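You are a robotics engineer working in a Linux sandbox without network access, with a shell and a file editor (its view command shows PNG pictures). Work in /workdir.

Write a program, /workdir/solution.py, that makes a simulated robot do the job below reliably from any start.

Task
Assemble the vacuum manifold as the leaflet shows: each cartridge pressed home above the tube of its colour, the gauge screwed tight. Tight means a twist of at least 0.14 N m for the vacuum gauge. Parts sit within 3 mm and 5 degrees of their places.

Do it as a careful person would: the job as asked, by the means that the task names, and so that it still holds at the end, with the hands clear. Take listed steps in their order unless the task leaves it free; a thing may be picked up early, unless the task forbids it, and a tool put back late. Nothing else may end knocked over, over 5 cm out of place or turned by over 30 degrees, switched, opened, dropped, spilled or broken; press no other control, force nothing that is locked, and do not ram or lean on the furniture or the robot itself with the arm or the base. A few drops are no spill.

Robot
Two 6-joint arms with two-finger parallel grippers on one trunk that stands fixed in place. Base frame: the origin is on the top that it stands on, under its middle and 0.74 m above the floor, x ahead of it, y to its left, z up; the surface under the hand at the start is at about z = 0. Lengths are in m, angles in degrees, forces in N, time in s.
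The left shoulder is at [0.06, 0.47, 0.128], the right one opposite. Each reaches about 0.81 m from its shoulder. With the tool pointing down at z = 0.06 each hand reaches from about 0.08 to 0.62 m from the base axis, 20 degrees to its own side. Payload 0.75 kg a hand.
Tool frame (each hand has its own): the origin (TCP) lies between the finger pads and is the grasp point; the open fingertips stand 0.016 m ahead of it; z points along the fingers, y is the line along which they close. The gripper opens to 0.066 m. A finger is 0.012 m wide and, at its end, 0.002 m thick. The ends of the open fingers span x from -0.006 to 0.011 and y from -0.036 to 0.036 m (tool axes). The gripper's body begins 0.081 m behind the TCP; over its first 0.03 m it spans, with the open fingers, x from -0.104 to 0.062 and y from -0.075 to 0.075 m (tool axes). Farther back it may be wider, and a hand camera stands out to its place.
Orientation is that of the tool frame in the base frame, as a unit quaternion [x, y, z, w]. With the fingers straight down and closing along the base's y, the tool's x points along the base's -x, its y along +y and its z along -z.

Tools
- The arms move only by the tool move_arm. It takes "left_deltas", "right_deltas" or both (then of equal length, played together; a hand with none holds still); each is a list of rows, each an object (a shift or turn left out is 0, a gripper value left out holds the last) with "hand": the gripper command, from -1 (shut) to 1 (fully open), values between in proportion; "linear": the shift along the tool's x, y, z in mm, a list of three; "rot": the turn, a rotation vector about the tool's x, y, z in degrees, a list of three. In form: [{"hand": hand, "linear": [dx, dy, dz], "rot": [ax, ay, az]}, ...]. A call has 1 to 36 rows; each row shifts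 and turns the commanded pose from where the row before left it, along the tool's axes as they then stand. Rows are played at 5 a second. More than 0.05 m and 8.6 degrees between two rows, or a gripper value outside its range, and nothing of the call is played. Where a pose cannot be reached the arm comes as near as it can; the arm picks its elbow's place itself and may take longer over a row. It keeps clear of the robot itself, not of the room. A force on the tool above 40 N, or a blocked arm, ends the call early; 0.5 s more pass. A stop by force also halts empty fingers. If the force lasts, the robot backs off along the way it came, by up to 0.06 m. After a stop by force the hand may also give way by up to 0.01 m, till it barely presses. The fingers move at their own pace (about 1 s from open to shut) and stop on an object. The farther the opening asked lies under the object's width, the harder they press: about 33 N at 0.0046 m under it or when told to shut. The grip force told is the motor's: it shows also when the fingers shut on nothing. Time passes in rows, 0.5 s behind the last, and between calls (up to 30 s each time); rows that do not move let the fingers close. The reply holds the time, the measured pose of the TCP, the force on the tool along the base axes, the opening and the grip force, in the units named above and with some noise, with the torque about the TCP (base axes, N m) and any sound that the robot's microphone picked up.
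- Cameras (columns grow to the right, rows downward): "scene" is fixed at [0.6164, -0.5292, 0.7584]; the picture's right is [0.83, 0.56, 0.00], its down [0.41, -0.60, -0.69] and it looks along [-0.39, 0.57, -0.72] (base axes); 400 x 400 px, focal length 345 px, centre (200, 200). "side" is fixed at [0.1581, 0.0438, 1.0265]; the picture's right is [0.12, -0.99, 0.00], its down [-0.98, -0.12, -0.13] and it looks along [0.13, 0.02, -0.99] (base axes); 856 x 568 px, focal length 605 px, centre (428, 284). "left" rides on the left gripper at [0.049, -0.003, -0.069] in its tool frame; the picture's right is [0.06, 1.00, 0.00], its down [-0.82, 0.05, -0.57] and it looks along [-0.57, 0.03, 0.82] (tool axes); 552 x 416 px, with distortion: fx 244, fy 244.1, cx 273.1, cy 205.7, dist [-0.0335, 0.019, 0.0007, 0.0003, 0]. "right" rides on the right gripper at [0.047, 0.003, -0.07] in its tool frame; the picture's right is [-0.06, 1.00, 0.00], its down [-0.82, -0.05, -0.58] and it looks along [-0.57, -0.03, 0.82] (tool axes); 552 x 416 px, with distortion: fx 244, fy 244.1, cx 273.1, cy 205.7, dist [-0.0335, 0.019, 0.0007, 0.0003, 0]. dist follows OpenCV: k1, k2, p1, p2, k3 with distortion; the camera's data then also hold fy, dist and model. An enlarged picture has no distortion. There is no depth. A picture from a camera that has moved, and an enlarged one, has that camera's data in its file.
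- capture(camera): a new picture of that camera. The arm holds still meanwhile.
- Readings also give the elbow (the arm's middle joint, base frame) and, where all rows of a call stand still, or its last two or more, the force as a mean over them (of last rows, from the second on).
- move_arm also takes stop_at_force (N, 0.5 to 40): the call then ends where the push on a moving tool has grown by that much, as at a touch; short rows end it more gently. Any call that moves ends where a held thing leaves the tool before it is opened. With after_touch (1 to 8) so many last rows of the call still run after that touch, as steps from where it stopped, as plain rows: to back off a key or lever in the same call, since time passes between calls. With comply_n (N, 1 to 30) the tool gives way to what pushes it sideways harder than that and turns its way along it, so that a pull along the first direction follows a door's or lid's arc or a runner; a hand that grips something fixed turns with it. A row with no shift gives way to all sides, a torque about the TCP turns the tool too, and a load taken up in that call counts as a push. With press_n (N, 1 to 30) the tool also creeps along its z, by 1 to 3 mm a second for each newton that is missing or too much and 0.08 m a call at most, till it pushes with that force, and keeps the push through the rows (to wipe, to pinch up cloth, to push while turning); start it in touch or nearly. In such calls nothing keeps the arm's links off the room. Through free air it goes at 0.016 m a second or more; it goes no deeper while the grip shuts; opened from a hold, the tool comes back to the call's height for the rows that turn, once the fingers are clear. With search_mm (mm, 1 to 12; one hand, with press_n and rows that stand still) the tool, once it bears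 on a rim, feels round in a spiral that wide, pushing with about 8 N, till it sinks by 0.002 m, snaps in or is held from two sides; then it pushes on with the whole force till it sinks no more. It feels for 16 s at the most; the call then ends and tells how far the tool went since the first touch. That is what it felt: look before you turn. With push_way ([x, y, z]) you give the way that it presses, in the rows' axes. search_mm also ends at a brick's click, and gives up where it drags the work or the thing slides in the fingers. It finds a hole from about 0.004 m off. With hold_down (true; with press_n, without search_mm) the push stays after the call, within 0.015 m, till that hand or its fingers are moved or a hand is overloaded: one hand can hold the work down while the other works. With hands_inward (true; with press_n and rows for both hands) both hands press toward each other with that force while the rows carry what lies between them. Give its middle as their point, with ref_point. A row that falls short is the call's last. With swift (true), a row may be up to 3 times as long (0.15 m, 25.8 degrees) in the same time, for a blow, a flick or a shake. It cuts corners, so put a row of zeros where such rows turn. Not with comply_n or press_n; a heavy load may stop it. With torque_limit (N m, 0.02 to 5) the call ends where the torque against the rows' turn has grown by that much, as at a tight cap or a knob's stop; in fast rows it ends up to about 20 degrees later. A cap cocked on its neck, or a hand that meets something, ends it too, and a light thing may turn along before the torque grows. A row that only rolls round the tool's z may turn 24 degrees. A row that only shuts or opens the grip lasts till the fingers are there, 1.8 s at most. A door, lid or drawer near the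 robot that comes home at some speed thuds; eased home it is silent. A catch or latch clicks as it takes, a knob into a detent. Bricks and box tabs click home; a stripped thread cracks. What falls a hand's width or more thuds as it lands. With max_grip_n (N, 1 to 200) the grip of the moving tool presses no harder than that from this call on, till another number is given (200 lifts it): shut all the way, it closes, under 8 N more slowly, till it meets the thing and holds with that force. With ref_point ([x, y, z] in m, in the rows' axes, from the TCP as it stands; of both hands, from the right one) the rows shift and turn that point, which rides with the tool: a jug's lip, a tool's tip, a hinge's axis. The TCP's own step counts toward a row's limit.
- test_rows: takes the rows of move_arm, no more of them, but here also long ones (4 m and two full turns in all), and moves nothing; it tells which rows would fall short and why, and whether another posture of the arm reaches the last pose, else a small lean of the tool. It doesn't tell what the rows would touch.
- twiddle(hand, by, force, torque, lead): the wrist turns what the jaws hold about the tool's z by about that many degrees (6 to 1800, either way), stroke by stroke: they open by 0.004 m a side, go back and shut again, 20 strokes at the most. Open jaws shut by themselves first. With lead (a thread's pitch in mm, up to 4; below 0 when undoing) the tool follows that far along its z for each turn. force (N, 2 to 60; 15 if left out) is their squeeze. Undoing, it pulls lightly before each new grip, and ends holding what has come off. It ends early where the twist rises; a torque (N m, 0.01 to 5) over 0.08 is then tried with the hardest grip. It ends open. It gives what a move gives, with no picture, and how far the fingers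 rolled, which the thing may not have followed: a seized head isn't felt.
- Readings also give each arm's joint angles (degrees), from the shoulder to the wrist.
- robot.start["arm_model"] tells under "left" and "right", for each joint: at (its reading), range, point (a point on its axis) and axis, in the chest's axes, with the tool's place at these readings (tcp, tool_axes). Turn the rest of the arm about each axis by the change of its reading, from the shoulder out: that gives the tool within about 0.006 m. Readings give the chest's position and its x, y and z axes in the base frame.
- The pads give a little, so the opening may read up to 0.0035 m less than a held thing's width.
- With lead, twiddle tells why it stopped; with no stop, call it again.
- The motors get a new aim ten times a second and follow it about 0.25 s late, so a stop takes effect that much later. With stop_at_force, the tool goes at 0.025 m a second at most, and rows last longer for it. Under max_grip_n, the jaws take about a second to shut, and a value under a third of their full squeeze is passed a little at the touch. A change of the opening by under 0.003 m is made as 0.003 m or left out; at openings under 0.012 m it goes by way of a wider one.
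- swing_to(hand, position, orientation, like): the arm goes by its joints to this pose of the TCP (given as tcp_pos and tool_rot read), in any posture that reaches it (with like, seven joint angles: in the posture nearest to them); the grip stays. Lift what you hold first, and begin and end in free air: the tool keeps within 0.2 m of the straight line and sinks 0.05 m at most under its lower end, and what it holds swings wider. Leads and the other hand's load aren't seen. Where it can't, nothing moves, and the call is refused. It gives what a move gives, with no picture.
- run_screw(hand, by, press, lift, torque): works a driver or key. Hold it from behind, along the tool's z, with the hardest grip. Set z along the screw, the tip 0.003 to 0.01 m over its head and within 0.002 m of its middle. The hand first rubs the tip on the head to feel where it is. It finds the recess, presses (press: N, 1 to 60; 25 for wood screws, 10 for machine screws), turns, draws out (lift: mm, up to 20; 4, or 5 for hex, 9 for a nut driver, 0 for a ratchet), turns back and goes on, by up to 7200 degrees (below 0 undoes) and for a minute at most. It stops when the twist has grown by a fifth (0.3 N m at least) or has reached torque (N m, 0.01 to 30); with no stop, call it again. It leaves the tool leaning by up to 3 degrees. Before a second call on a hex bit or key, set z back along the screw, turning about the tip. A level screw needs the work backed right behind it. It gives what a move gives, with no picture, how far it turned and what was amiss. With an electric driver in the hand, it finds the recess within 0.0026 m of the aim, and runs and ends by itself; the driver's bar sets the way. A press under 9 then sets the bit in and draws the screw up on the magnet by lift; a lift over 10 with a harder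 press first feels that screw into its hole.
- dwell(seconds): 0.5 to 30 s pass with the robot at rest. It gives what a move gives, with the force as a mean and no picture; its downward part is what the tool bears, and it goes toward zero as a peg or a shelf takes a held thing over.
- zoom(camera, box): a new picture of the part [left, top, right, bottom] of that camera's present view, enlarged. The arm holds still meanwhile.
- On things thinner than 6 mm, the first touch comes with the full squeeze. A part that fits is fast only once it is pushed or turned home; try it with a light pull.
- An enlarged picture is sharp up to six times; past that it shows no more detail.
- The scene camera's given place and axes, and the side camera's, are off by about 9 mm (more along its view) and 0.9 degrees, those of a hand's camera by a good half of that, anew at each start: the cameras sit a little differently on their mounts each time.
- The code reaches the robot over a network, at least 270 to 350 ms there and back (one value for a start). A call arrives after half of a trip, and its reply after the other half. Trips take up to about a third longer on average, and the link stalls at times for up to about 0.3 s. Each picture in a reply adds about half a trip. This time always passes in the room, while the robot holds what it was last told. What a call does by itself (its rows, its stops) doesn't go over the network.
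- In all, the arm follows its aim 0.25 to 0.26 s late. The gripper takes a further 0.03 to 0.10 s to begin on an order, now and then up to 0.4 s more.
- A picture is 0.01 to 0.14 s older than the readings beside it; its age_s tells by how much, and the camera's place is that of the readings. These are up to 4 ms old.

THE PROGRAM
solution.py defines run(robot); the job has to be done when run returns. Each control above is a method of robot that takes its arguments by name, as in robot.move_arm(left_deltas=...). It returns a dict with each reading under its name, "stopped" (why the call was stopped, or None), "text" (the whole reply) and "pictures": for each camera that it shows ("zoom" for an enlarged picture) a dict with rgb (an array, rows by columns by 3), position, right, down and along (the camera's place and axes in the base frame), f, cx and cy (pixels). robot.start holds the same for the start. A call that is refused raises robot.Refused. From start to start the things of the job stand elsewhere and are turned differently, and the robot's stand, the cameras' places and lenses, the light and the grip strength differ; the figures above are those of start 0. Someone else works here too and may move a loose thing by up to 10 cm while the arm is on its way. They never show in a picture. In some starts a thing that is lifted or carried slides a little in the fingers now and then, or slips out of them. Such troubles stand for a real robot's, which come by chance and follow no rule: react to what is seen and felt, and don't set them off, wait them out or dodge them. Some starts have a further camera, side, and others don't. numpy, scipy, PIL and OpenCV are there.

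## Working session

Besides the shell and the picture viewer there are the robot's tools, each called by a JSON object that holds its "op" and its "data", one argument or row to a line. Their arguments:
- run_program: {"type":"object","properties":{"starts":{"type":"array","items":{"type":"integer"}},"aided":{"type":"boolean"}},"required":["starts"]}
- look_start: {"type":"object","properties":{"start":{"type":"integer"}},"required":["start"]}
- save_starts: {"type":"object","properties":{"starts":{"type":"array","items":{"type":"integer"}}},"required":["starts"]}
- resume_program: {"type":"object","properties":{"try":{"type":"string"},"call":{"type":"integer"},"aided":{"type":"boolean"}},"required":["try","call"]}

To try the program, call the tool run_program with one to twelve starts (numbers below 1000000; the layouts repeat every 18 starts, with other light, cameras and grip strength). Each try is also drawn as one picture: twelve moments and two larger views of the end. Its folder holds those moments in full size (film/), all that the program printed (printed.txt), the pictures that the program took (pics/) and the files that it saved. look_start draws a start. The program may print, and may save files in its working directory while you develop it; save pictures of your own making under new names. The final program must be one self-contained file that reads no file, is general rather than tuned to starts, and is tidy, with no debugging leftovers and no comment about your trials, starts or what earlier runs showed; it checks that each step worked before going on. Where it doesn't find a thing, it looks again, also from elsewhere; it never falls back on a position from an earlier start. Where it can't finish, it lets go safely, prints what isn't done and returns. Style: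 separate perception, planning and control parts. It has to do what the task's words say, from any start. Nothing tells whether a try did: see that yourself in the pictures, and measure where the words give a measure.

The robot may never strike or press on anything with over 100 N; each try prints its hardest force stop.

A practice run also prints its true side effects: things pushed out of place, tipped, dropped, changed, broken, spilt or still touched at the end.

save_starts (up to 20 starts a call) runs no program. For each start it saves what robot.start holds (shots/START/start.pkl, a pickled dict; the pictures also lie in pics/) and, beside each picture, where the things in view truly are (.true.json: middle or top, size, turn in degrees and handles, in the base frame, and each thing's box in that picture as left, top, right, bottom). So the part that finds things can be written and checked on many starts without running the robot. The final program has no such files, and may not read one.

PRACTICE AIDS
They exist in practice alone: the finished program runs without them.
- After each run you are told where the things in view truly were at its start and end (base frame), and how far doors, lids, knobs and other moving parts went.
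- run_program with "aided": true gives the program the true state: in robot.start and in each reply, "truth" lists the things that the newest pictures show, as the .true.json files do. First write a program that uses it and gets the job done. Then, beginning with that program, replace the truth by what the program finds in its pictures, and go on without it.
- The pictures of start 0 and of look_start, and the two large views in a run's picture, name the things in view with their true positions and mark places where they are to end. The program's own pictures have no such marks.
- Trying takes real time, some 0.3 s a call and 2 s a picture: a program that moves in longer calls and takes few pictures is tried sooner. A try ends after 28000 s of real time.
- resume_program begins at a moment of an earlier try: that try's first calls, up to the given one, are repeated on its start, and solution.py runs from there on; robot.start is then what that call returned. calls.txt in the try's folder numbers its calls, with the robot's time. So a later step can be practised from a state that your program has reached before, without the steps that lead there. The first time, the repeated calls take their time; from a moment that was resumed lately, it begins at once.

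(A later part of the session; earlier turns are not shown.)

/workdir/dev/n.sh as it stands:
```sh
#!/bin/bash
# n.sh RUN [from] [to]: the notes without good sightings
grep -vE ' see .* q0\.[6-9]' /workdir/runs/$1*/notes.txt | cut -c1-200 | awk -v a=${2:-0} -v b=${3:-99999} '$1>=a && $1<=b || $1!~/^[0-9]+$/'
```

```bash
cd /workdir; dev/n.sh 024_start2 264 390 | cut -c1-170; ls runs/024_start2/v3[7-9]*
```

```text
264 PLACED red cartridge [-0.8 -1.2  0.3] tilt [ 55.1 -15.5] [0.436, -0.373, 0.009] z[-0.006, 0.024] yaw-111.0 tilt88
264 TAKE right red cartridge t=611 lean -50 open 38 cost 0.1
267   slide 40: off [ 1.9  0.6 -1.3] 0.7° F [17.5  1.2 -3.6]
269   slide 4: off [ 1.1  1.  -0.2] 0.1° F [16.2  1.6 -2.5]
270   slide 20: off [0.2 0.1 0.5] 0.2° F [15.6  0.7 -4.3]
271   grip 0 -> 13.9 32.8
272   slide 35: off [-1.4 -0.3 -0. ] 0.3° F [ 2.3 -0.6 -5.8]
273 PUT red cartridge on lid t=627 h 0 open 29 cost 0.0
277   slide 9: off [-0.5 -1.6 -2. ] 0.7° F [ -7.1 -10.1  -2.5]
278   foot [ 0.3 -4.1 12.7] tilt [-0.1  0.6] doubt 0.64 [0.293, 0.103, 0.168] z[0.133, 0.204] yaw-77.0 tilt0
278   WATCH
280   l MISS red cartridge q0.50 n30
282   foot [ 0.9 -3.6 13.5] tilt [-0.   0.3] doubt 0.29 [0.294, 0.103, 0.169] z[0.133, 0.204] yaw-77.0 tilt0
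283   slide 3: off [0.9 1.5 1.8] 0.4° F [-0.9 -2.2  1.6]
284   slide 3: off [-0.9  0.2  0.2] 0.5° F [ 4.1  6.9 -0.8]
285   slide 14: off [0.1 1.4 8.6] 1.0° F [2.3 2.7 9.7]
286   slide 9: off [-1.   1.4  6.8] 1.0° F [ 0.3  3.2 10.8]
288   foot [ 0.2 -0.   5.8] tilt [-0.8  0. ] doubt 0.39 [0.292, 0.107, 0.161] z[0.125, 0.197] yaw-78.0 tilt1
289   slide 10: off [-1.5  0.3 -6.5] 0.6° F [ 2.3  5.3 -6.1]
291   slide 8: off [ 0.1 -1.4 -2. ] 0.4° F [-4.5 -7.7 -3.6]
293   foot [ 1.7 -2.2 12.9] tilt [-0.2 -0. ] doubt 0.31 [0.294, 0.104, 0.168] z[0.133, 0.204] yaw-79.0 tilt0
294   slide 3: off [-0.6  0.5  1.4] 0.4° F [-0.6 -1.6  0.7]
295   slide 15: off [-0.2  1.2  9.2] 1.1° F [-0.9  0.7  6.4]
296   slide 9: off [-0.5  1.4  7.2] 1.0° F [-0.1  1.   8. ]
298   foot [0.2 0.2 6.2] tilt [-0.5 -1.1] doubt 0.39 [0.293, 0.106, 0.162] z[0.126, 0.197] yaw-79.0 tilt1
299   slide 10: off [-1.5 -0.1 -3.4] 0.8° F [ 0.   2.1 -7. ]
301   slide 5: off [0.  0.1 2.2] 0.6° F [-4.9 -9.4 -3.5]
303   foot [ 2.1 -0.2 17.1] tilt [-0.4 -0.9] doubt 0.32 [0.294, 0.105, 0.173] z[0.137, 0.208] yaw-79.0 tilt1
303   WATCH
305   l see red cartridge q0.53 n35 moved [ 1.3 -0.9 -0.5] [-0.   0.2 -0.1]
307   l see red cartridge q0.58 n75 moved [-0.7  0.5 -0.2] [-0.4 -0.4  0. ]
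307   foot [ 2.6  0.6 17.9] tilt [-0.5 -0.7] doubt 0.30 [0.294, 0.106, 0.174] z[0.138, 0.209] yaw-79.0 tilt1
308   slide 4: off [2.2 0.1 2.1] 0.5° F [3.  3.3 3.7]
309   slide 3: off [0.2 1.  1.6] 0.4° F [1.  4.  1.2]
310   slide 16: off [-0.2  1.1  9. ] 1.1° F [0.8 0.9 9.1]
311   slide 9: off [-0.8  0.6  6.7] 1.0° F [-1.7  1.2  7.3]
313   l see lid q0.56 n148 moved [ 0.3 -0.2  0.1] [ 0.   0.  -0.1]
313   foot [ 0.1 -0.7  5.7] tilt [-0.7  0.1] doubt 0.49 [0.292, 0.105, 0.161] z[0.125, 0.197] yaw-79.0 tilt1
314   slide 10: off [-1.6 -0.1 -1.8] 0.2° F [ 1.3  3.7 -6.7]
316   slide 5: off [-1.2  0.1  2. ] 0.4° F [-6.5 -9.  -3.2]
317   r MISS lid q0.15 n63
317   r MISS lid q0.34 n86
318   l MISS lid q0.24 n181
318   foot [ 0.2 -2.1 16.4] tilt [-0.4  0.4] doubt 0.50 [0.292, 0.104, 0.172] z[0.136, 0.208] yaw-79.0 tilt0
319   slide 3: off [1.  0.5 1.6] 0.2° F [1.7 2.9 3.8]
320   slide 2: off [ 0.9  0.  -0.9] 0.4° F [ 6.  11.   0.8]
321   slide 13: off [-0.4  1.2  8.8] 1.1° F [0.9 2.7 9.8]
322   slide 9: off [-0.2  0.9  7. ] 0.9° F [1.3 2.5 9.1]
324   foot [-0.  -0.2  5.8] tilt [-0.4 -0.6] doubt 0.47 [0.292, 0.105, 0.161] z[0.126, 0.197] yaw-79.0 tilt1
325   slide 10: off [-0.8 -0.1 -2.9] 0.5° F [ 4.1  8.9 -3.5]
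327   slide 5: off [-0.3 -1.1  2.7] 0.4° F [-6.1 -9.4 -2.3]
329   l see lid q0.55 n183 moved [ 0.1 -0.1  0.2] [ 0.  0. -0.]
329   foot [ 0.7 -2.2 17.8] tilt [-0.3  0.2] doubt 0.36 [0.293, 0.104, 0.173] z[0.138, 0.209] yaw-79.0 tilt0
329   WATCH
332   l see red cartridge q0.55 n38 moved [ 0.4 -1.1 -0.5] [ 0.2  0.  -0. ]
334   foot [ 1.4 -1.  18.1] tilt [-0.3 -0.1] doubt 0.27 [0.294, 0.105, 0.174] z[0.138, 0.209] yaw-80.0 tilt0
335   slide 4: off [0.6 1.4 2.7] 0.4° F [1.  1.5 4. ]
336   slide 3: off [ 0.6  0.1 -1.6] 0.3° F [4.7 7.6 1.1]
337   slide 12: off [-0.5  1.4  8.6] 1.0° F [0.4 0.5 8.5]
338   slide 9: off [-0.9  0.4  6.8] 0.6° F [3.2 6.6 9.9]
340   foot [0.  0.  5.8] tilt [-0.5 -1. ] doubt 0.29 [0.292, 0.104, 0.161] z[0.126, 0.197] yaw-79.0 tilt1
341   slide 10: off [-1.3  0.5 -1.7] 0.3° F [ 1.5  7.  -6.2]
342   r see red cartridge q0.59 n117 moved [ 0.  -0.1  0.2] [ 1.2 -0.3  0. ]
343   slide 4: off [-1.8 -0.2  2.8] 0.5° F [-5.4 -7.3 -3.4]
344   r MISS lid q0.17 n65
344   r MISS lid q0.34 n89
345   l MISS lid q0.13 n92
345   l MISS lid q0.20 n117
345   foot [-1.1 -1.5 17.8] tilt [-0.1 -0. ] doubt 0.47 [0.291, 0.104, 0.173] z[0.138, 0.209] yaw-80.0 tilt0
346   slide 4: off [ 3.3 -0.1  4.7] 0.5° F [-1.3 -0.4  2.6]
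347   slide 6: off [ 0.2 -1.  -1.1] 0.3° F [0.8 3.5 4.5]
348   slide 13: off [ 1.5  0.8 10.8] 1.2° F [ 0.8  1.2 10.7]
349   slide 11: off [ 0.5  1.4 10.7] 1.5° F [-1.5  0.8 11.1]
351   foot [ 3.3 -0.   9.9] tilt [-1.4 -1.1] doubt 0.28 [0.294, 0.105, 0.165] z[0.13, 0.201] yaw-79.0 tilt2
352   slide 6: off [-0.1 -0.3 -3.7] 0.7° F [-0.7  0.2 -5.9]
353 TROUBLE the red cartridge does not go in
353 PUT red cartridge on lid t=754 h 0 open 29 cost 0.0
356   r see red cartridge q0.54 n140 moved [0.1 0.1 0. ] [ 0.5 -0.4  0. ]
358   slide 13: off [0.3 0.8 4.1] 0.4° F [-0.7  0.8  4.4]
359   r see red cartridge q0.58 n115 moved [ 0. -0.  0.] [ 0.1 -0.  -0. ]
359   foot [ 0.7 -0.2 19.1] tilt [-0.1 -0.7] doubt 0.69 [0.292, 0.106, 0.175] z[0.139, 0.21] yaw-100.0 tilt1
359   WATCH
361   l MISS red cartridge q0.50 n40
363   foot [ 0.1 -0.7 17.3] tilt [ 0.1 -0.4] doubt 0.36 [0.292, 0.106, 0.173] z[0.137, 0.208] yaw-100.0 tilt1
364   slide 17: off [-0.2  1.2  8.3] 1.0° F [-0.1 -1.6 10.2]
365   slide 8: off [-0.2  1.2  6.2] 0.9° F [ 1.2  1.3 10.6]
367   l see gauge q0.57 n26 moved [0.  0.1 0.5] [-0.1  0.1  0. ]
367   foot [-0.1 -0.4  5.3] tilt [-0.2 -0.9] doubt 0.46 [0.292, 0.106, 0.161] z[0.125, 0.197] yaw-100.0 tilt1
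368    HEARD snap
368   slide 5: off [-0.3 -0.4  1.7] 0.6° F [-1.5 -2.3 10.4]
369   r see red cartridge q0.58 n107 moved [ 0.1  0.3 -0. ] [ 0.6 -0.4 -0. ]
370   l see gauge q0.51 n28 moved [-0.   0.1  0.3] [ 0.  0. -0.]
370   foot [-0.4 -1.1  0.9] tilt [ 0.5 -0.1] doubt 0.44 [0.292, 0.105, 0.156] z[0.121, 0.192] yaw-100.0 tilt1
371   slide 1: off [-0.   1.2  1.4] 0.2° F [-0.5 -1.9  2.2]
372   grip 29 -> 29.8 0.1
373   slide 60: off [ 0.5 -1.6 -4.6] 0.4° F [ 5.6 12.7  0.9]
375   foot [ 0.1 -0.4  0.8] tilt [-0.3 -0.2] doubt 0.40 [0.292, 0.106, 0.157] z[0.121, 0.192] yaw-99.0 tilt1
375 PLACED red cartridge [ 0.1 -0.4  0.8] tilt [-0.3 -0.2] [0.292, 0.106, 0.157] z[0.121, 0.192] yaw-99.0 tilt1
375 STATE red_cartridge
375 TAKE right yellow cartridge t=792 lean 75 open 38 cost 0.0
379   slide 38: off [ 0.6 -0.  -0.7] 0.4° F [-0.4  0.2  4.8]
381   slide 2: off [ 0.2 -1.5 -0.6] 0.2° F [-1.3 -6.6 -0.2]
382   slide 20: off [-0.4 -1.1  9.9] 0.2° F [-0.3  0.6  4.4]
383   slide 10: off [-0.3 -1.6  9.5] 0.1° F [-0.2 -0.1  4.6]
384   slide 10: off [-0.3 -1.6  9.5] 0.1° F [-0.9  0.1  4.3]
385   slide 10: off [-0.5 -2.1  9.2] 0.1° F [-0.6  2.5  1.3]
386   grip 38 -> 37.8 0.1
387   slide 60: off [-0.3 -2.7  2.3] 0.3° F [-0.7  0.3 -5.1]
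387 VERIFY yellow cartridge t=818
389 TROUBLE the fingers met something on their way to the yellow cartridge
389 TAKE right yellow cartridge t=822 lean 75 open 38 cost 0.1
runs/024_start2/v370.jpg
runs/024_start2/v374.jpg
runs/024_start2/v375.jpg
runs/024_start2/v378.jpg
runs/024_start2/v380.jpg
runs/024_start2/v389.jpg
runs/024_start2/v391.jpg
runs/024_start2/v393.jpg
```

View /workdir/runs/024_start2/film.png

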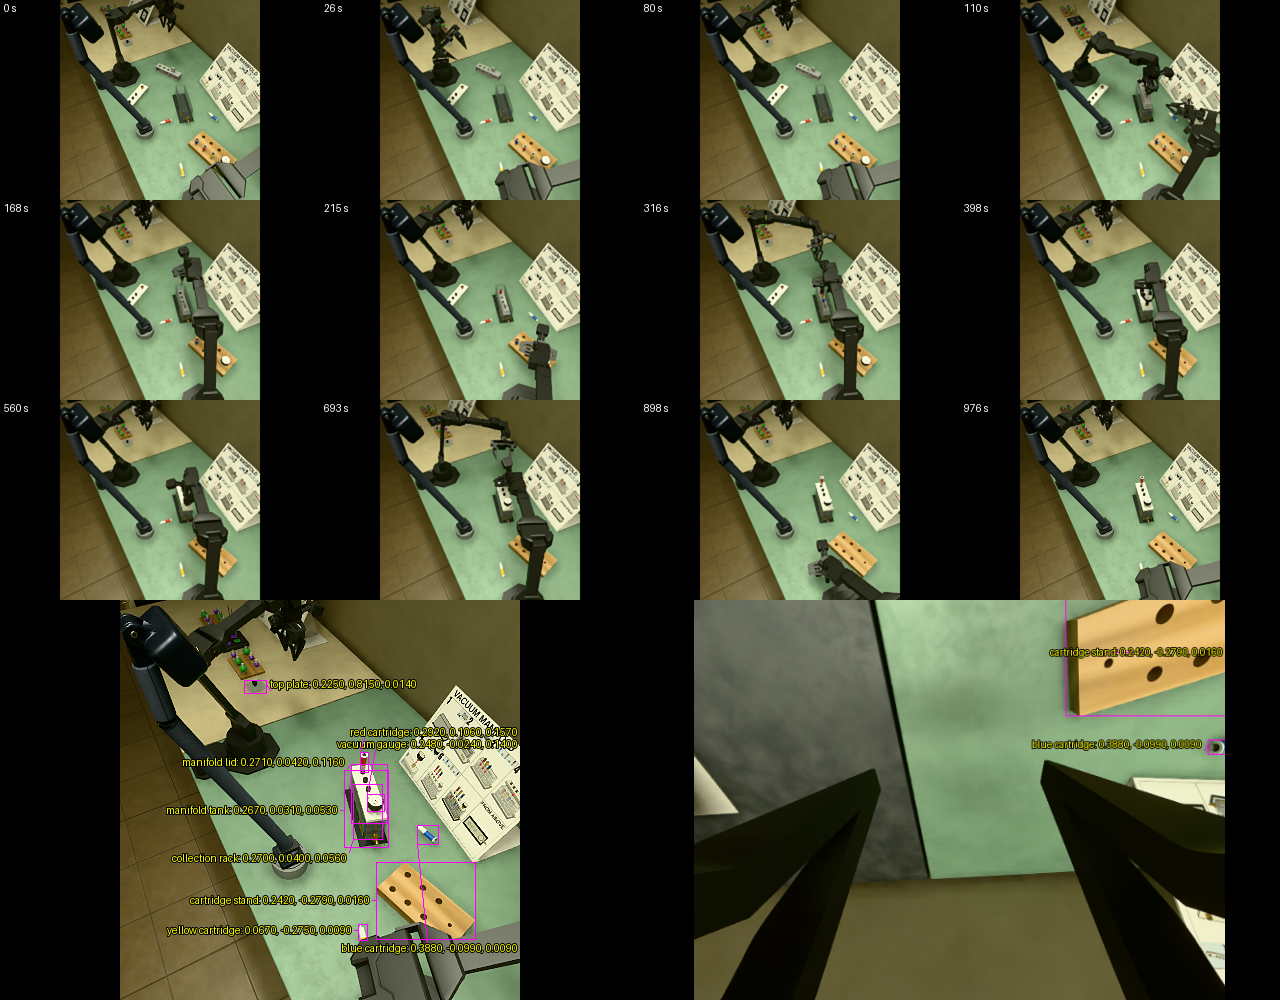

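```bash
cd /workdir; python3 - <<'E'
import pickle,numpy as np
L=pickle.load(open('runs/024_start2/log.pkl','rb'))
for i in (380,381,382,384):
    n,kw,r=L['log'][i]; print(i+1,n,r['text'][:900]); print()
m=L['start']['arm_model']['right']; print(m['range'])
E
dev/n.sh 024_start1 | grep -E "TAKE|TROUBLE|STATE|PLACE|VERIFY|FIND|STOPPED|SCREW|PUT" | cut -c1-170 | head -90
```

```text
381 move_arm time_s: 807.9
left_tcp_pos: [0.2794, 0.5404, 0.2855]
left_tool_rot: [0.015, 1.0, 0.012, -0.005]
left_contact_force: [4.1, 0.3, 2.1]
left_mean force: [4.44, 1.06, 2.22]
left_ft_torque: [-0.02, -0.11, 0.0]
left_finger_gap: 0.0659
left_grip_force: 0.1
left_joint angles: [-16.5, -23.2, 0.0, 102.1, -1.5, 101.3, -18.6]
left_elbow: [-0.0011, 0.4521, 0.427]
right_tcp_pos: [0.0657, -0.3045, 0.038]
right_tool_rot: [-0.556, 0.827, 0.056, 0.064]
right_contact_force: [-1.3, -6.6, -0.2]
right_mean force: [-1.39, -5.47, -0.43]
right_ft_torque: [-0.22, -0.07, 0.02]
right_finger_gap: 0.0378
right_grip_force: 0.1
right_joint angles: [91.4, -31.8, 0.0, 158.5, -4.0, 44.0, 26.0]
right_elbow: [0.0629, -0.577, 0.4141]
right joints allow a turn about the tool's z of: [140.0, -180.0]
chest position: [-0.0002, -0.0, 0.128]
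chest axes: [[1.0, 0.0, 0.0], [0.0, 1.0, 0.0], [0.0, 0.0, 1.0]]

382 move_arm time_s: 809.6
left_tcp_pos: [0.2792, 0.5404, 0.2855]
left_tool_rot: [0.015, 1.0, 0.012, -0.005]
left_contact_force: [4.6, 0.9, 2.1]
left_ft_torque: [-0.02, -0.16, -0.03]
left_finger_gap: 0.0659
left_grip_force: 0.0
left_joint angles: [-16.5, -23.3, 0.0, 102.1, -1.5, 101.3, -18.6]
left_elbow: [-0.0011, 0.4521, 0.427]
right_tcp_pos: [0.0671, -0.3001, 0.0291]
right_tool_rot: [-0.554, 0.828, 0.055, 0.066]
right_contact_force: [-0.3, 0.6, 4.4]
right_ft_torque: [-0.24, 0.0, -0.01]
right_finger_gap: 0.0378
right_grip_force: 0.0
right_joint angles: [91.0, -28.8, 0.0, 159.0, -4.4, 40.5, 26.6]
right_elbow: [0.062, -0.5619, 0.4199]
right hand out of reach, approached as far as the arm can: row 4 (row 4: the arm would meet the robot's body; short by 0.005 m and 0.0 degrees)
right joints allow a turn about the tool's z of: [30.0, -50.0]
chest position: [-0.0002, -0.0, 0.128]
chest axes: [[1.0, 0.0, 0

383 move_arm time_s: 811.5
left_tcp_pos: [0.2791, 0.5404, 0.2854]
left_tool_rot: [0.015, 1.0, 0.012, -0.005]
left_contact_force: [3.0, 0.1, 2.0]
left_mean force: [3.99, 0.45, 1.86]
left_ft_torque: [-0.02, -0.11, -0.02]
left_finger_gap: 0.0659
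left_grip_force: 0.0
left_joint angles: [-16.5, -23.3, 0.0, 102.1, -1.5, 101.3, -18.6]
left_elbow: [-0.0011, 0.4521, 0.427]
right_tcp_pos: [0.0672, -0.3005, 0.0287]
right_tool_rot: [-0.554, 0.828, 0.055, 0.065]
right_contact_force: [-0.2, -0.1, 4.6]
right_mean force: [-0.55, -0.07, 4.46]
right_ft_torque: [-0.19, 0.01, -0.05]
right_finger_gap: 0.0378
right_grip_force: 0.1
right_joint angles: [91.0, -28.7, 0.0, 159.0, -4.4, 40.4, 26.6]
right_elbow: [0.062, -0.5619, 0.4199]
right joints allow a turn about the tool's z of: [30.0, 0.0]
chest position: [-0.0002, -0.0, 0.128]
chest axes: [[1.0, 0.0, 0.0], [0.0, 1.0, 0.0], [0.0, 0.0, 1.0]]

385 move_arm time_s: 814.0
left_tcp_pos: [0.2789, 0.5404, 0.2854]
left_tool_rot: [0.015, 1.0, 0.012, -0.005]
left_contact_force: [3.2, 0.8, 2.0]
left_ft_torque: [-0.04, -0.08, -0.02]
left_finger_gap: 0.0659
left_grip_force: 0.1
left_joint angles: [-16.5, -23.3, 0.0, 102.2, -1.6, 101.3, -18.6]
left_elbow: [-0.0011, 0.4521, 0.427]
right_tcp_pos: [0.067, -0.3011, 0.0284]
right_tool_rot: [-0.553, 0.829, 0.054, 0.065]
right_contact_force: [-0.6, 2.5, 1.3]
right_ft_torque: [0.01, 0.0, 0.03]
right_finger_gap: 0.0378
right_grip_force: 0.0
right_joint angles: [91.0, -28.7, 0.0, 159.1, -4.4, 40.5, 26.6]
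right_elbow: [0.062, -0.5619, 0.4199]
right hand out of reach, approached as far as the arm can: row 2 (row 2: the arm would meet the robot's body; short by 0.004 m and 0.0 degrees)
right joints allow a turn about the tool's z of: [30.0, -50.0]
chest position: [-0.0002, -0.0, 0.128]
chest axes: [[1.0, 0.0, 0.0]

[[-175.0, 175.0], [-104.0, 70.0], [0.0, 0.0], [2.0, 178.0], [-175.0, 175.0], [-105.0, 126.0], [-175.0, 175.0]]
 23 STATE survey
 23 TAKE left rack t=61 lean 10 open 52 cost 0.0
 34 PUT rack on tank t=95 h 0 open 44 cost 0.1
 46    STOPPED: stopped in row 14 (left hand): the force on the tool passed its limit at 41 N (the readings are from after the
 47    STOPPED: stopped in row 7 (left hand): the force on the tool passed its limit at 45 N (the readings are from after the 
 57    STOPPED: stopped in row 14 (left hand): the force on the tool passed its limit at 42 N (the readings are from after the
 58    STOPPED: stopped in row 6 (left hand): the force on the tool passed its limit at 40 N (the readings are from after the 
 72    STOPPED: stopped in row 15 (left hand): the force on the tool passed its limit at 40 N (the readings are from after the
 73    STOPPED: stopped in row 7 (left hand): the force on the tool passed its limit at 40 N (the readings are from after the 
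 83    STOPPED: stopped in row 5 (left hand): the force on the tool passed its limit at 40 N (the readings are from after the 
109    STOPPED: stopped in row 5 (left hand): the force on the tool passed its limit at 40 N (the readings are from after the 
113 TROUBLE the rack does not go in
113 PUT rack on tank t=230 h 0 open 44 cost 0.1
190 TROUBLE the rack does not go in
190 PUT rack on tank t=367 h 0 open 44 cost 0.1
268 TROUBLE the rack does not go in
268 PUT rack on tank t=506 h 0 open 44 cost 0.1
291 TROUBLE the rack slipped out of the fingers
291 FIND rack t=549
308 VERIFY rack t=607
310 TAKE left rack t=613 lean 40 open 52 cost 0.2
320 PUT rack on None t=632 h 0 open 44 cost 0.0
329 PLACED rack [-2.9  0.6 -0.3] tilt [0.2 0.3] [0.223, 0.346, 0.042] z[0.0, 0.083] yaw12.0 tilt0
329 TAKE left rack t=651 lean -10 open 52 cost 0.0
338 PUT rack on tank t=666 h 0 open 44 cost 0.0
357 PLACED rack [-1.4  1.3 -1.5] tilt [ 0.4 -0.3] [0.251, -0.053, 0.056] z[0.014, 0.097] yaw87.0 tilt0
357 STATE rack
357 TAKE right red tube t=699 lean 0 open 38 cost 0.0
366 PUT red tube on rack t=726 h 0 open 20 cost 0.3
379 PLACED red tube [0.5 0.1 1.1] tilt [-0.2  0.1] [0.248, -0.12, 0.057] z[0.019, 0.094] yaw-124.0 tilt0
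379 STATE red_tube
379 TAKE right yellow tube t=749 lean 0 open 38 cost 0.0
387 PUT yellow tube on rack t=765 h 0 open 24 cost 0.1
401 PLACED yellow tube [-0.   0.6  1.3] tilt [ 0.1 -0. ] [0.249, -0.086, 0.057] z[0.019, 0.094] yaw-113.0 tilt0
401 STATE yellow_tube
401 TAKE right blue tube t=790 lean 0 open 38 cost 0.0
410 PUT blue tube on rack t=814 h 0 open 20 cost 0.4
423 PLACED blue tube [-2.9  0.   3.7] tilt [8.  0.1] [0.253, -0.052, 0.063] z[0.024, 0.102] yaw43.0 tilt11
423 TAKE right blue tube t=840 lean -10 open 24 cost 0.6
431 PUT blue tube on rack t=875 h 0 open 20 cost 0.4
444 PLACED blue tube [-0.6  0.4  1. ] tilt [ 0.4 -0.4] [0.25, -0.052, 0.057] z[0.019, 0.094] yaw34.0 tilt1
444 STATE blue_tube
444 TAKE left lid t=897 lean -10 open 66 cost 0.0
454 PUT lid on tank t=919 h 0 open 66 cost 0.4
508 PLACED lid [-1.4 -0.7  1.5] tilt [ 0.3 -0.3] [0.252, -0.053, 0.116] z[0.1, 0.132] yaw87.0 tilt0
508 STATE lid
508 TAKE right gauge t=1003 lean -10 open 64 cost 0.0
518 PUT gauge on lid t=1026 h 0 open 56 cost 0.0
531 PLACED gauge [ 0.1 -0.1  0.3] tilt [ 0.2 -0.5] [0.257, 0.015, 0.145] z[0.126, 0.164] yaw-24.0 tilt0
531 STATE gauge
531 SCREW left t=1048 lean 0 stroke 180
570    STOPPED: stopped in row 26 (left hand): the torque grew by the amount asked; the commanded pose is now the measured one
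591 SCREWED True [70.3 -0.8 21.2] [   0.3   -0.5 -110. ] [0.257, 0.016, 0.14] z[0.121, 0.159] yaw-24.0 tilt0 [0.253, -0.043, 0.053] z[0.0, 0.106] yaw87.0 tilt0
591 STATE tight
591 TAKE right red cartridge t=1210 lean 90 open 38 cost 0.0
600 PUT red cartridge on lid t=1231 h 0 open 29 cost 0.3
619 PLACED red cartridge [ 0.2 -0.2  0.7] tilt [ 0.1 -0.1] [0.25, -0.122, 0.157] z[0.121, 0.192] yaw-49.0 tilt0
619 STATE red_cartridge
619 TAKE right yellow cartridge t=1265 lean -90 open 38 cost 0.3
628 PUT yellow cartridge on lid t=1287 h 0 open 24 cost 0.5
647 PLACED yellow cartridge [ 0.2 -0.2  0.4] tilt [ 0.3 -0.3] [0.251, -0.088, 0.157] z[0.121, 0.192] yaw177.0 tilt0
647 STATE yellow_cartridge
647 TAKE right blue cartridge t=1322 lean 75 open 38 cost 0.0
653 VERIFY blue cartridge t=1343
666 PUT blue cartridge on lid t=1364 h 0 open 29 cost 0.4
667 TROUBLE there is no free way for the right arm
667 PUT blue cartridge on lid t=1368 h 0 open 29 cost 0.4
668 TROUBLE there is no free way for the right arm
668 PUT blue cartridge on lid t=1371 h 0 open 29 cost 0.4
669 TROUBLE there is no free way for the right arm
669 PUT blue cartridge on lid t=1374 h 0 open 29 cost 0.4
670 TROUBLE there is no free way for the right arm
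670 PUT blue cartridge on lid t=1377 h 0 open 29 cost 0.4
690 PLACED blue cartridge [0.  0.1 0.8] tilt [0.8 0. ] [0.254, -0.053, 0.157] z[0.121, 0.192] yaw136.0 tilt1
690 STATE blue_cartridge
```

```bash
cd /workdir; grep -nE "" runs/024_start1/notes.txt | awk -F: '{ $1=""; print }' | awk '$1>=34 && $1<=60' | cut -c1-170; ls runs/024_start1/v0[3-5]*
```

```text
  34   l see rack q0.80 n178 moved [ 0.8 -0.7  0.1] [-0.3 -0.2 -0.1]
  34 PUT rack on tank t=95 h 0 open 44 cost 0.1
  36   l see rack q0.73 n211 moved [-0.1 -0.  -0. ] [-0.1 -0.2  0. ]
  37   l see tank q0.92 n45 moved [0.6 0.3 1.2] [-0.1 -0.1  0.1]
  38   slide 11  off [-1.  -0.5 -0.4] 0.4° F [ 0.1 -1.7  2.4]
  39   l see tank q0.94 n65 moved [-0.1  0.2  0.3] [0. 0. 0.]
  39   l see rack q0.76 n199 moved [-0. -0. -0.] [-0. -0.  0.]
  39   foot [-1.4  3.  97.8] tilt [-0.3 -0.2] doubt 0.56 [0.252, -0.052, 0.154] z[0.112, 0.197] yaw87.0 tilt1
  39   WATCH
  41   r see tank q0.61 n86 moved [ 0.3  0.4 -0.5] [ 0.2 -0.3  0.1]
  41   r see rack q0.75 n121 moved [ 1.2 -0.3  0.2] [ 0.4  0.7 -0.1]
  42   l see tank q0.94 n65 moved [0.2 0.1 0.2] [ 0. -0.  0.]
  42   l see rack q0.79 n177 moved [ 0.  0. -0.] [-0. -0.  0.]
  43   r see tank q0.61 n86 moved [-0.1  0.1 -0.1] [ 0.  -0.1  0.1]
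  43   r see rack q0.68 n126 moved [ 0.4 -0.4  0.2] [ 0.1  0.2 -0. ]
  43   foot [-0.6  3.  96.9] tilt [ 0.3 -0.7] doubt 0.49 [0.252, -0.052, 0.153] z[0.11, 0.196] yaw87.0 tilt1
  44   slide 2  off [ 0.4 -0.4 -5.3] 0.6° F [ 2.7 -9.7 -1.7]
  45   slide 5  off [ 0.1  0.9 -0.1] 0.2° F [ 3.9 -9.8 -0.5]
  46    STOPPED  stopped in row 14 (left hand)  the force on the tool passed its limit at 41 N (the readings are from after the
  46   slide 97  off [ -0.5 -15.5  59.2] 7.9° F [ 2.3 -8.3  7.4]
  47    STOPPED  stopped in row 7 (left hand)  the force on the tool passed its limit at 45 N (the readings are from after the 
  47   slide 61  off [ -0.3 -14.5  59.8] 8.6° F [ 1.7 -7.   7.9]
  48   l see tank q0.52 n76 moved [-0.1 -0.2  0.1] [-0.   0.  -0.1]
  48   l MISS rack q0.33 n266
  49   r see tank q0.57 n83 moved [-0.3  0.2 -0.1] [ 0.  -0.1  0. ]
  49   r MISS rack q0.28 n110
  49   foot [  2.2 -21.4  65.2] tilt [-3.8  7.2] doubt 4.59 [0.251, -0.055, 0.113] z[0.039, 0.186] yaw87.0 tilt22
  50   slide 34  off [ 1.3  5.8 -2.7] 1.4° F [-2.6 11.  -4.9]
  51   l MISS rack q0.43 n171
  51   l MISS rack q0.35 n223
  52   slide 9  off [ 0.2  1.  -0.9] 0.7° F [-5.5 13.6 -6.7]
  53   l see tank q0.92 n66 moved [-0.5  0.1  0.2] [ 0.   0.1 -0.1]
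  53   l MISS rack q0.50 n175
  54   r see tank q0.60 n88 moved [-0.1  0.1 -0.1] [-0. -0.  0.]
  54   r MISS rack q0.35 n137
  54   foot [-0.6  5.1 97.5] tilt [-0.  -0.5] doubt 4.60 [0.251, -0.046, 0.151] z[0.096, 0.205] yaw90.0 tilt8
  55   slide 4  off [ 1.1 -1.5 -3. ] 0.2° F [ 0.4 -0.8  0.3]
  56   slide 4  off [ 0.3  0.5 -2.1] 0.3° F [  5.7 -14.8   2.1]
  57    STOPPED  stopped in row 14 (left hand)  the force on the tool passed its limit at 42 N (the readings are from after the
  57   slide 95  off [  1.2 -13.9  56.7] 7.0° F [ 0.8 -2.6  3.8]
  58    STOPPED  stopped in row 6 (left hand)  the force on the tool passed its limit at 40 N (the readings are from after the 
  58   slide 58  off [  1.7 -13.9  58.3] 7.8° F [ 1.1 -4.5  5.2]
  59   l see tank q0.55 n91 moved [ 0.2 -0.   0.2] [-0.   0.  -0.1]
  59   l MISS rack q0.34 n259
  60   r see tank q0.61 n85 moved [-0.   0.1 -0.1] [ 0. -0.  0.]
  60   r MISS rack q0.27 n107
  60   foot [  3.8 -21.4  65. ] tilt [-3.7  6.7] doubt 4.59 [0.251, -0.057, 0.115] z[0.044, 0.185] yaw86.0 tilt20
runs/024_start1/v034.jpg
runs/024_start1/v036.jpg
runs/024_start1/v037.jpg
runs/024_start1/v039.jpg
runs/024_start1/v041.jpg
runs/024_start1/v042.jpg
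runs/024_start1/v043.jpg
runs/024_start1/v048.jpg
runs/024_start1/v049.jpg
runs/024_start1/v051.jpg
runs/024_start1/v053.jpg
runs/024_start1/v054.jpg
runs/024_start1/v059.jpg
```

```bash
cd /workdir; cat dev/m.py; python3 dev/m.py 024_start1 2 0.65 42 43 48 49
```

```text
import sys,cv2,numpy as np,glob
d=glob.glob('/workdir/runs/%s*'%sys.argv[1])[0]; cols=int(sys.argv[2]); k=float(sys.argv[3])
ims=[cv2.resize(cv2.imread('%s/v%03d.jpg'%(d,int(n))),None,fx=k,fy=k,interpolation=cv2.INTER_AREA) for n in sys.argv[4:]]
h=max(i.shape[0] for i in ims);w=max(i.shape[1] for i in ims);rows=-(-len(ims)//cols)
m=np.zeros((h*rows,w*cols,3),np.uint8)
for k,i in enumerate(ims): m[k//cols*h:k//cols*h+i.shape[0],k%cols*w:k%cols*w+i.shape[1]]=i
cv2.imwrite('/workdir/pics/t.png',m)
```

View /workdir/pics/t.png

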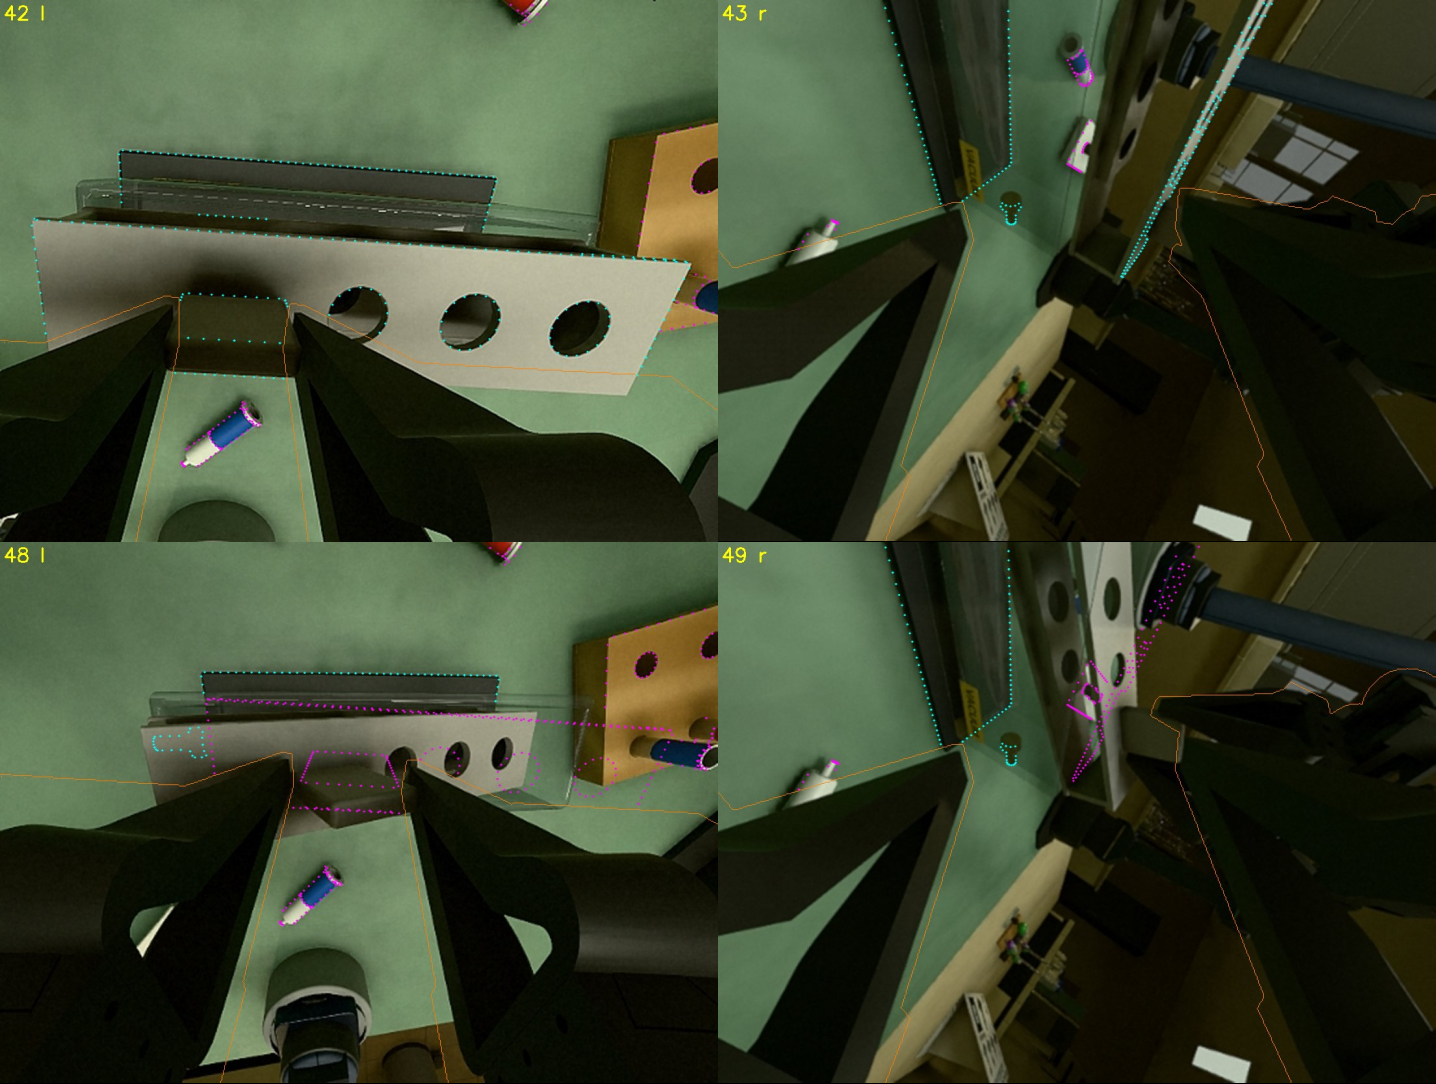

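```bash
cd /workdir; cat > dev/st1.py <<'E'
import sys,re,glob,pickle,numpy as np
np.set_printoptions(precision=1,suppress=True)
for d in sorted(sum([glob.glob('/workdir/runs/%s*'%a) for a in sys.argv[1:]],[])):
    L=pickle.load(open(d+'/log.pkl','rb')); tr={}
    hist=[]
    for n,kw,r in L['log']:
        tr.update({t['name']:t for t in r.get('truth') or []}); hist.append(dict(tr))
    cur=None; k=0
    for line in open(d+'/notes.txt'):
        m=re.match(r'\s*(\d+) PUT (rack|lid) on tank',line)
        if m: cur=m.group(2); k=0; print(d[-10:],line.strip())
        elif re.match(r'\s*\d+ (PUT|TAKE)',line): cur=None
        m=re.match(r'\s*(\d+)\s+foot \[(.*?)\] tilt \[(.*?)\] doubt (\S+)',line)
        if m and cur and k<7:
            k+=1; h=hist[int(m.group(1))-1]; T=h['manifold tank']; X=h['collection rack' if cur=='rack' else 'manifold lid']
            y=np.radians(T['yaw']); ex=np.array([np.cos(y),np.sin(y)]); ey=np.array([-ex[1],ex[0]])
            o=(np.array(X['centre'][:2])-T['centre'][:2])*1000; a=o@ex; a-=np.sign(a)*10.75
            e=np.array(m.group(2).split(),float); s=-np.sign(o@ex)
            print('   ',m.group(1),'est',np.array([s*(e[:2]@ex),s*(e[:2]@ey),e[2]]),'true',np.array([s*a,s*(o@ey),X['foot_top_z'][0]*1000-(14.3 if cur=='rack' else 100)]),'doubt',m.group(4),'tilt',X['tilt'])
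E
python3 dev/st1.py 024 021 | head -120
```

```text
021_start4 35 PUT rack on tank t=97 h 0 open 44 cost 0.0
    41 est [ 1.3  0.4 97.9] true [-0.2 -1.  97.7] doubt 0.61 tilt 1
    45 est [ 0.9  0.2 98.6] true [-1.3 -0.  99.7] doubt 0.44 tilt 1
    50 est [ 0.5 -0.8  2.7] true [-0.2 -1.   1.7] doubt 0.38 tilt 1
    55 est [ 0.1  0.3 -0.3] true [-1.2 -1.  -0.3] doubt 0.35 tilt 0
024_start0 33 PUT rack on tank t=94 h 0 open 44 cost 0.0
    38 est [-0.5 -0.5 99. ] true [-0.4 -1.  99.7] doubt 0.74 tilt 0
    42 est [-0.1 -0.2 98.4] true [ 0.6 -1.1 97.7] doubt 0.60 tilt 0
    46 est [ 0.1 -2.1 -1. ] true [-0.4 -1.  -0.3] doubt 0.99 tilt 0
    51 est [-0.9 -1.8 -0.9] true [-1.4 -0.9 -0.3] doubt 0.62 tilt 0
024_start0 137 PUT lid on tank t=311 h 0 open 66 cost 0.7
    146 est [-0.8 -1.3 11. ] true [-0.4 -1.   9. ] doubt 0.90 tilt 1
    151 est [-1.5 -1.5  2.7] true [-0.4 -1.   0. ] doubt 0.85 tilt 1
    156 est [-1.4 -0.5  0.7] true [-1.3  0.   0. ] doubt 0.78 tilt 0
024_start1 34 PUT rack on tank t=95 h 0 open 44 cost 0.1
    39 est [ 2.9  1.6 97.8] true [ 1.7  1.5 97.7] doubt 0.56 tilt 1
    43 est [ 3.   0.8 96.9] true [ 1.7  1.5 95.7] doubt 0.49 tilt 1
    49 est [-21.3  -3.3  65.2] true [-1.3  1.4 24.7] doubt 4.59 tilt 22
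    54 est [ 5.1  0.9 97.5] true [ 7.6  1.8 81.7] doubt 4.60 tilt 8
    60 est [-21.2  -4.9  65. ] true [-3.3  1.3 29.7] doubt 4.59 tilt 20
    65 est [  0.1   3.6 103.3] true [ 5.3  7.7 89.7] doubt 4.60 tilt 9
    69 est [ -0.1   3.4 103.5] true [ 5.3  7.7 89.7] doubt 4.60 tilt 9
024_start1 113 PUT rack on tank t=230 h 0 open 44 cost 0.1
    119 est [  1.7   0.8 101.5] true [  0.4  25.5 149.7] doubt 4.60 tilt 82
    123 est [ 2.4  0.5 99.6] true [  0.4  25.5 147.7] doubt 4.60 tilt 82
    128 est [-4.4 -2.8 32.4] true [-1.6 25.4 84.7] doubt 4.58 tilt 80
    133 est [  4.3  -0.7 103.9] true [  3.4  25.7 153.7] doubt 4.60 tilt 81
    139 est [-5.5 -0.4 31.8] true [-2.7 27.3 84.7] doubt 4.58 tilt 80
    144 est [  2.    2.5 104.4] true [  1.2  29.5 155.7] doubt 4.60 tilt 81
    148 est [  1.3   2.6 104.2] true [  1.2  29.5 155.7] doubt 4.60 tilt 81
024_start1 190 PUT rack on tank t=367 h 0 open 44 cost 0.1
    197 est [ 1.9  1.  96.5] true [  0.3  27.5 149.7] doubt 4.60 tilt 81
    201 est [ 2.1  0.9 97.5] true [  0.3  27.5 151.7] doubt 4.60 tilt 81
    206 est [-4.4 -2.2 28.3] true [-1.7 27.4 83.7] doubt 4.58 tilt 79
    211 est [  1.6   1.7 106.9] true [  1.2  29.5 162.7] doubt 4.60 tilt 80
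    216 est [-5.2 -2.3 27.9] true [-1.7 27.4 83.7] doubt 4.58 tilt 79
    221 est [  2.4   1.  107.7] true [  2.2  29.6 162.7] doubt 4.59 tilt 80
    225 est [  2.1   1.  107.1] true [  2.2  29.6 161.7] doubt 4.60 tilt 80
024_start1 268 PUT rack on tank t=506 h 0 open 44 cost 0.1
    275 est [ 2.6  0.4 97. ] true [  0.2  28.5 153.7] doubt 4.59 tilt 80
    279 est [ 2.7  0.5 98.1] true [  0.2  29.5 154.7] doubt 4.60 tilt 79
    284 est [-3.3 -1.  24. ] true [-0.8 29.4 83.7] doubt 4.58 tilt 78
    289 est [  2.7   1.7 104.6] true [  2.1  30.6 162.7] doubt 4.59 tilt 79
024_start1 338 PUT rack on tank t=666 h 0 open 44 cost 0.0
    343 est [-1.1  0.8 96.7] true [-1.3  1.4 97.7] doubt 0.47 tilt 0
    347 est [-0.9  1.1 96.8] true [-0.3  1.4 96.7] doubt 0.39 tilt 0
    352 est [ 0.6  1.3 -0.9] true [ 0.7  1.5 -0.3] doubt 0.39 tilt 0
    357 est [ 1.2  1.5 -1.5] true [ 0.7  1.5 -0.3] doubt 0.35 tilt 0
024_start1 454 PUT lid on tank t=919 h 0 open 66 cost 0.4
    462 est [ 0.1  0.9 13.7] true [-0.1 -3.6 14. ] doubt 1.13 tilt 0
    466 est [0.4 0.5 5.3] true [ 0.9 -3.5  5. ] doubt 1.09 tilt 1
    471 est [ 0.6  2.4 10.9] true [ 0.8 -1.5 10. ] doubt 1.12 tilt 1
    478 est [1.  0.5 5.4] true [ 1.9 -2.5  5. ] doubt 1.11 tilt 1
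    483 est [-1.3  2.2 11.2] true [-0.2 -1.6 10. ] doubt 1.15 tilt 1
    487 est [-2.1  0.1 12.9] true [-0.2 -1.6 11. ] doubt 0.77 tilt 1
    492 est [1.9 1.9 4.7] true [2.7 0.6 0. ] doubt 0.75 tilt 2
024_start2 33 PUT rack on tank t=95 h 0 open 44 cost 0.0
    38 est [-0.3  0.6 98.2] true [-1.3  1.1 97.7] doubt 0.61 tilt 1
    42 est [-0.5  0.6 99.4] true [-1.   0.2 98.7] doubt 0.49 tilt 1
    47 est [-0.8 -1.6 -0.7] true [-1.2 -2.  -0.3] doubt 0.38 tilt 0
    52 est [-1.1 -1.8 -0.7] true [-1.2 -2.  -0.3] doubt 0.39 tilt 0
024_start2 150 PUT lid on tank t=341 h 0 open 66 cost 0.2
    158 est [-0.4  0.4 11.2] true [-0.   0.5 11. ] doubt 0.73 tilt 0
    162 est [-1.4 -1.1 -0.7] true [-1.6 -1.1  0. ] doubt 0.73 tilt 0
    167 est [-1.5 -1.2 -1. ] true [-1.6 -1.1  0. ] doubt 0.72 tilt 0
024_start3 33 PUT rack on tank t=95 h 0 open 44 cost 0.0
    39 est [ 4.   2.  97.9] true [ 2.6  1.  97.7] doubt 0.63 tilt 1
    43 est [ 3.4  1.7 98.2] true [ 2.6  1.  98.7] doubt 0.46 tilt 1
    48 est [ 1.3  1.4 -0.5] true [ 0.5  1.8 -0.3] doubt 0.37 tilt 0
    53 est [ 1.4  1.8 -1.4] true [ 1.6  0.9 -0.3] doubt 0.36 tilt 0
024_start3 125 PUT lid on tank t=275 h 0 open 66 cost 0.2
    133 est [ 1.  -0.3 14.1] true [ 1.6  0.9 14. ] doubt 0.65 tilt 1
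    137 est [0.5 0.5 0.4] true [0.6 0.8 0. ] doubt 0.60 tilt 1
    142 est [ 0.6  0.9 -0.3] true [0.6 0.8 0. ] doubt 0.58 tilt 0
024_start5 51 PUT rack on tank t=133 h 0 open 44 cost 0.0
    56 est [ -1.   -0.2 100.4] true [-0.1 -1.5 99.7] doubt 0.59 tilt 1
    60 est [-1.3 -0.8 98.3] true [-1.1 -1.7 97.7] doubt 0.42 tilt 1
    65 est [-0.2 -1.  -1.1] true [-0.3 -0.5 -0.3] doubt 0.37 tilt 1
    70 est [-0.3 -0.6 -1.5] true [-0.1 -1.5 -0.3] doubt 0.39 tilt 0
024_start5 149 PUT lid on tank t=332 h 0 open 66 cost 0.8
    157 est [ 1.6  0.1 11. ] true [ 0.6  0.6 11. ] doubt 0.74 tilt 1
    162 est [-0.3 -0.6 -0.1] true [-0.3 -0.5  0. ] doubt 0.70 tilt 0
    167 est [-1.1 -0.7 -0.8] true [-0.3 -0.5  0. ] doubt 0.66 tilt 0
024_start6 34 PUT rack on tank t=98 h 0 open 44 cost 0.4
    40 est [ 3.7 -2.  95.2] true [ 3.  -2.1 94.7] doubt 0.83 tilt 1
    44 est [ 4.  -1.4 96.3] true [ 3.  -2.1 96.7] doubt 0.60 tilt 1
    49 est [ 1.6 -1.1 -1.3] true [ 1.6 -2.1 -0.3] doubt 0.49 tilt 0
    54 est [ 1.5 -1.8 -1.7] true [ 1.6 -2.1 -0.3] doubt 0.38 tilt 0
024_start6 146 PUT lid on tank t=325 h 0 open 66 cost 0.4
    154 est [-1.1  0.1 14.4] true [ 0.9 -1.4 13. ] doubt 0.64 tilt 0
    158 est [-0.6  0.3  0.9] true [ 0.1 -0.7  0. ] doubt 0.61 tilt 0
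    163 est [-0.3  0.3  0.8] true [ 0.1 -0.7  0. ] doubt 0.57 tilt 0
```

```bash
cd /workdir; awk '$1>=454 && $1<=467' runs/024_start1/notes.txt | cut -c1-150; ls runs/024_start1/v4[5-6]*; python3 dev/m.py 024_start1 2 0.6 457 460 461 462
```

```text
454   l see lid q0.73 n174 moved [ 0.8 -0.6 -0.3] [-0.1 -0.1  0. ]
454 PUT lid on tank t=919 h 0 open 66 cost 0.4
456   l see lid q0.74 n175 moved [ 0.  -0.  -0.2] [-0.1  0.2  0. ]
457   WATCH
459   r MISS tank q0.42 n65
459   r MISS rack q0.42 n110
459   r see lid q0.65 n66 moved [-0.4  0.2  1. ] [0.6 0.3 0.2]
459   r see tank q0.51 n67 moved [ 3.9 -0.9 -0.4] [-0.1 -0.  -1.1]
459   r MISS rack q0.27 n109
460   slide 12: off [ 0.3 -0.5  0.6] 0.3° F [  5.6 -13.2  -0.2]
461   l see lid q0.76 n175 moved [-0.  -0.1 -0. ] [-0. -0.  0.]
462   r MISS tank q0.35 n88
462   r MISS rack q0.35 n154
462   r see lid q0.65 n96 moved [ 1.5 -0.4 -0.4] [ 0.1 -0.1  0. ]
462   r MISS tank q0.33 n88
462   r MISS rack q0.43 n154
462   foot [-0.9  0.1 13.7] tilt [ 0.3 -0. ] doubt 1.13 [0.256, -0.054, 0.13] z[0.114, 0.146] yaw85.0 tilt0
463   slide 14: off [1.1 0.3 5. ] 0.6° F [ 0.1 -1.2 11.7]
464   slide 5: off [ 1.3 -0.1  5. ] 0.5° F [-2.6  8.2  9.1]
465   l see lid q0.75 n175 moved [-0.  -0.1 -0.1] [ 0.7 -0.1  0.1]
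466   r MISS tank q0.38 n88
466   r MISS rack q0.35 n143
466   r see lid q0.67 n113 moved [0.4 0.  0.1] [0.1 0.2 0.1]
466   r MISS tank q0.38 n88
466   r MISS rack q0.40 n143
466   foot [-0.5  0.4  5.3] tilt [-0.3 -0.3] doubt 1.09 [0.256, -0.053, 0.122] z[0.105, 0.139] yaw86.0 tilt1
467   slide 8: off [ 1.1  1.6 -6.1] 0.9° F [-2.4  5.2 -6.5]
runs/024_start1/v454.jpg
runs/024_start1/v456.jpg
runs/024_start1/v457.jpg
runs/024_start1/v459.jpg
runs/024_start1/v461.jpg
runs/024_start1/v462.jpg
runs/024_start1/v465.jpg
runs/024_start1/v466.jpg
runs/024_start1/v468.jpg[ WARN:0@0.016] global loadsave.cpp:275 findDecoder imread_('/workdir/runs/024_start1/v460.jpg'): can't open/read file: check file path/integrity
Traceback (most recent call last):
  File "/workdir/dev/m.py", line 3, in <module>
    ims=[cv2.resize(cv2.imread('%s/v%03d.jpg'%(d,int(n))),None,fx=k,fy=k,interpolation=cv2.INTER_AREA) for n in sys.argv[4:]]
         ~~~~~~~~~~^^^^^^^^^^^^^^^^^^^^^^^^^^^^^^^^^^^^^^^^^^^^^^^^^^^^^^^^^^^^^^^^^^^^^^^^^^^^^^^^^^^
cv2.error: OpenCV(4.12.0) /io/opencv/modules/imgproc/src/resize.cpp:4208: error: (-215:Assertion failed) !ssize.empty() in function 'resize'
```

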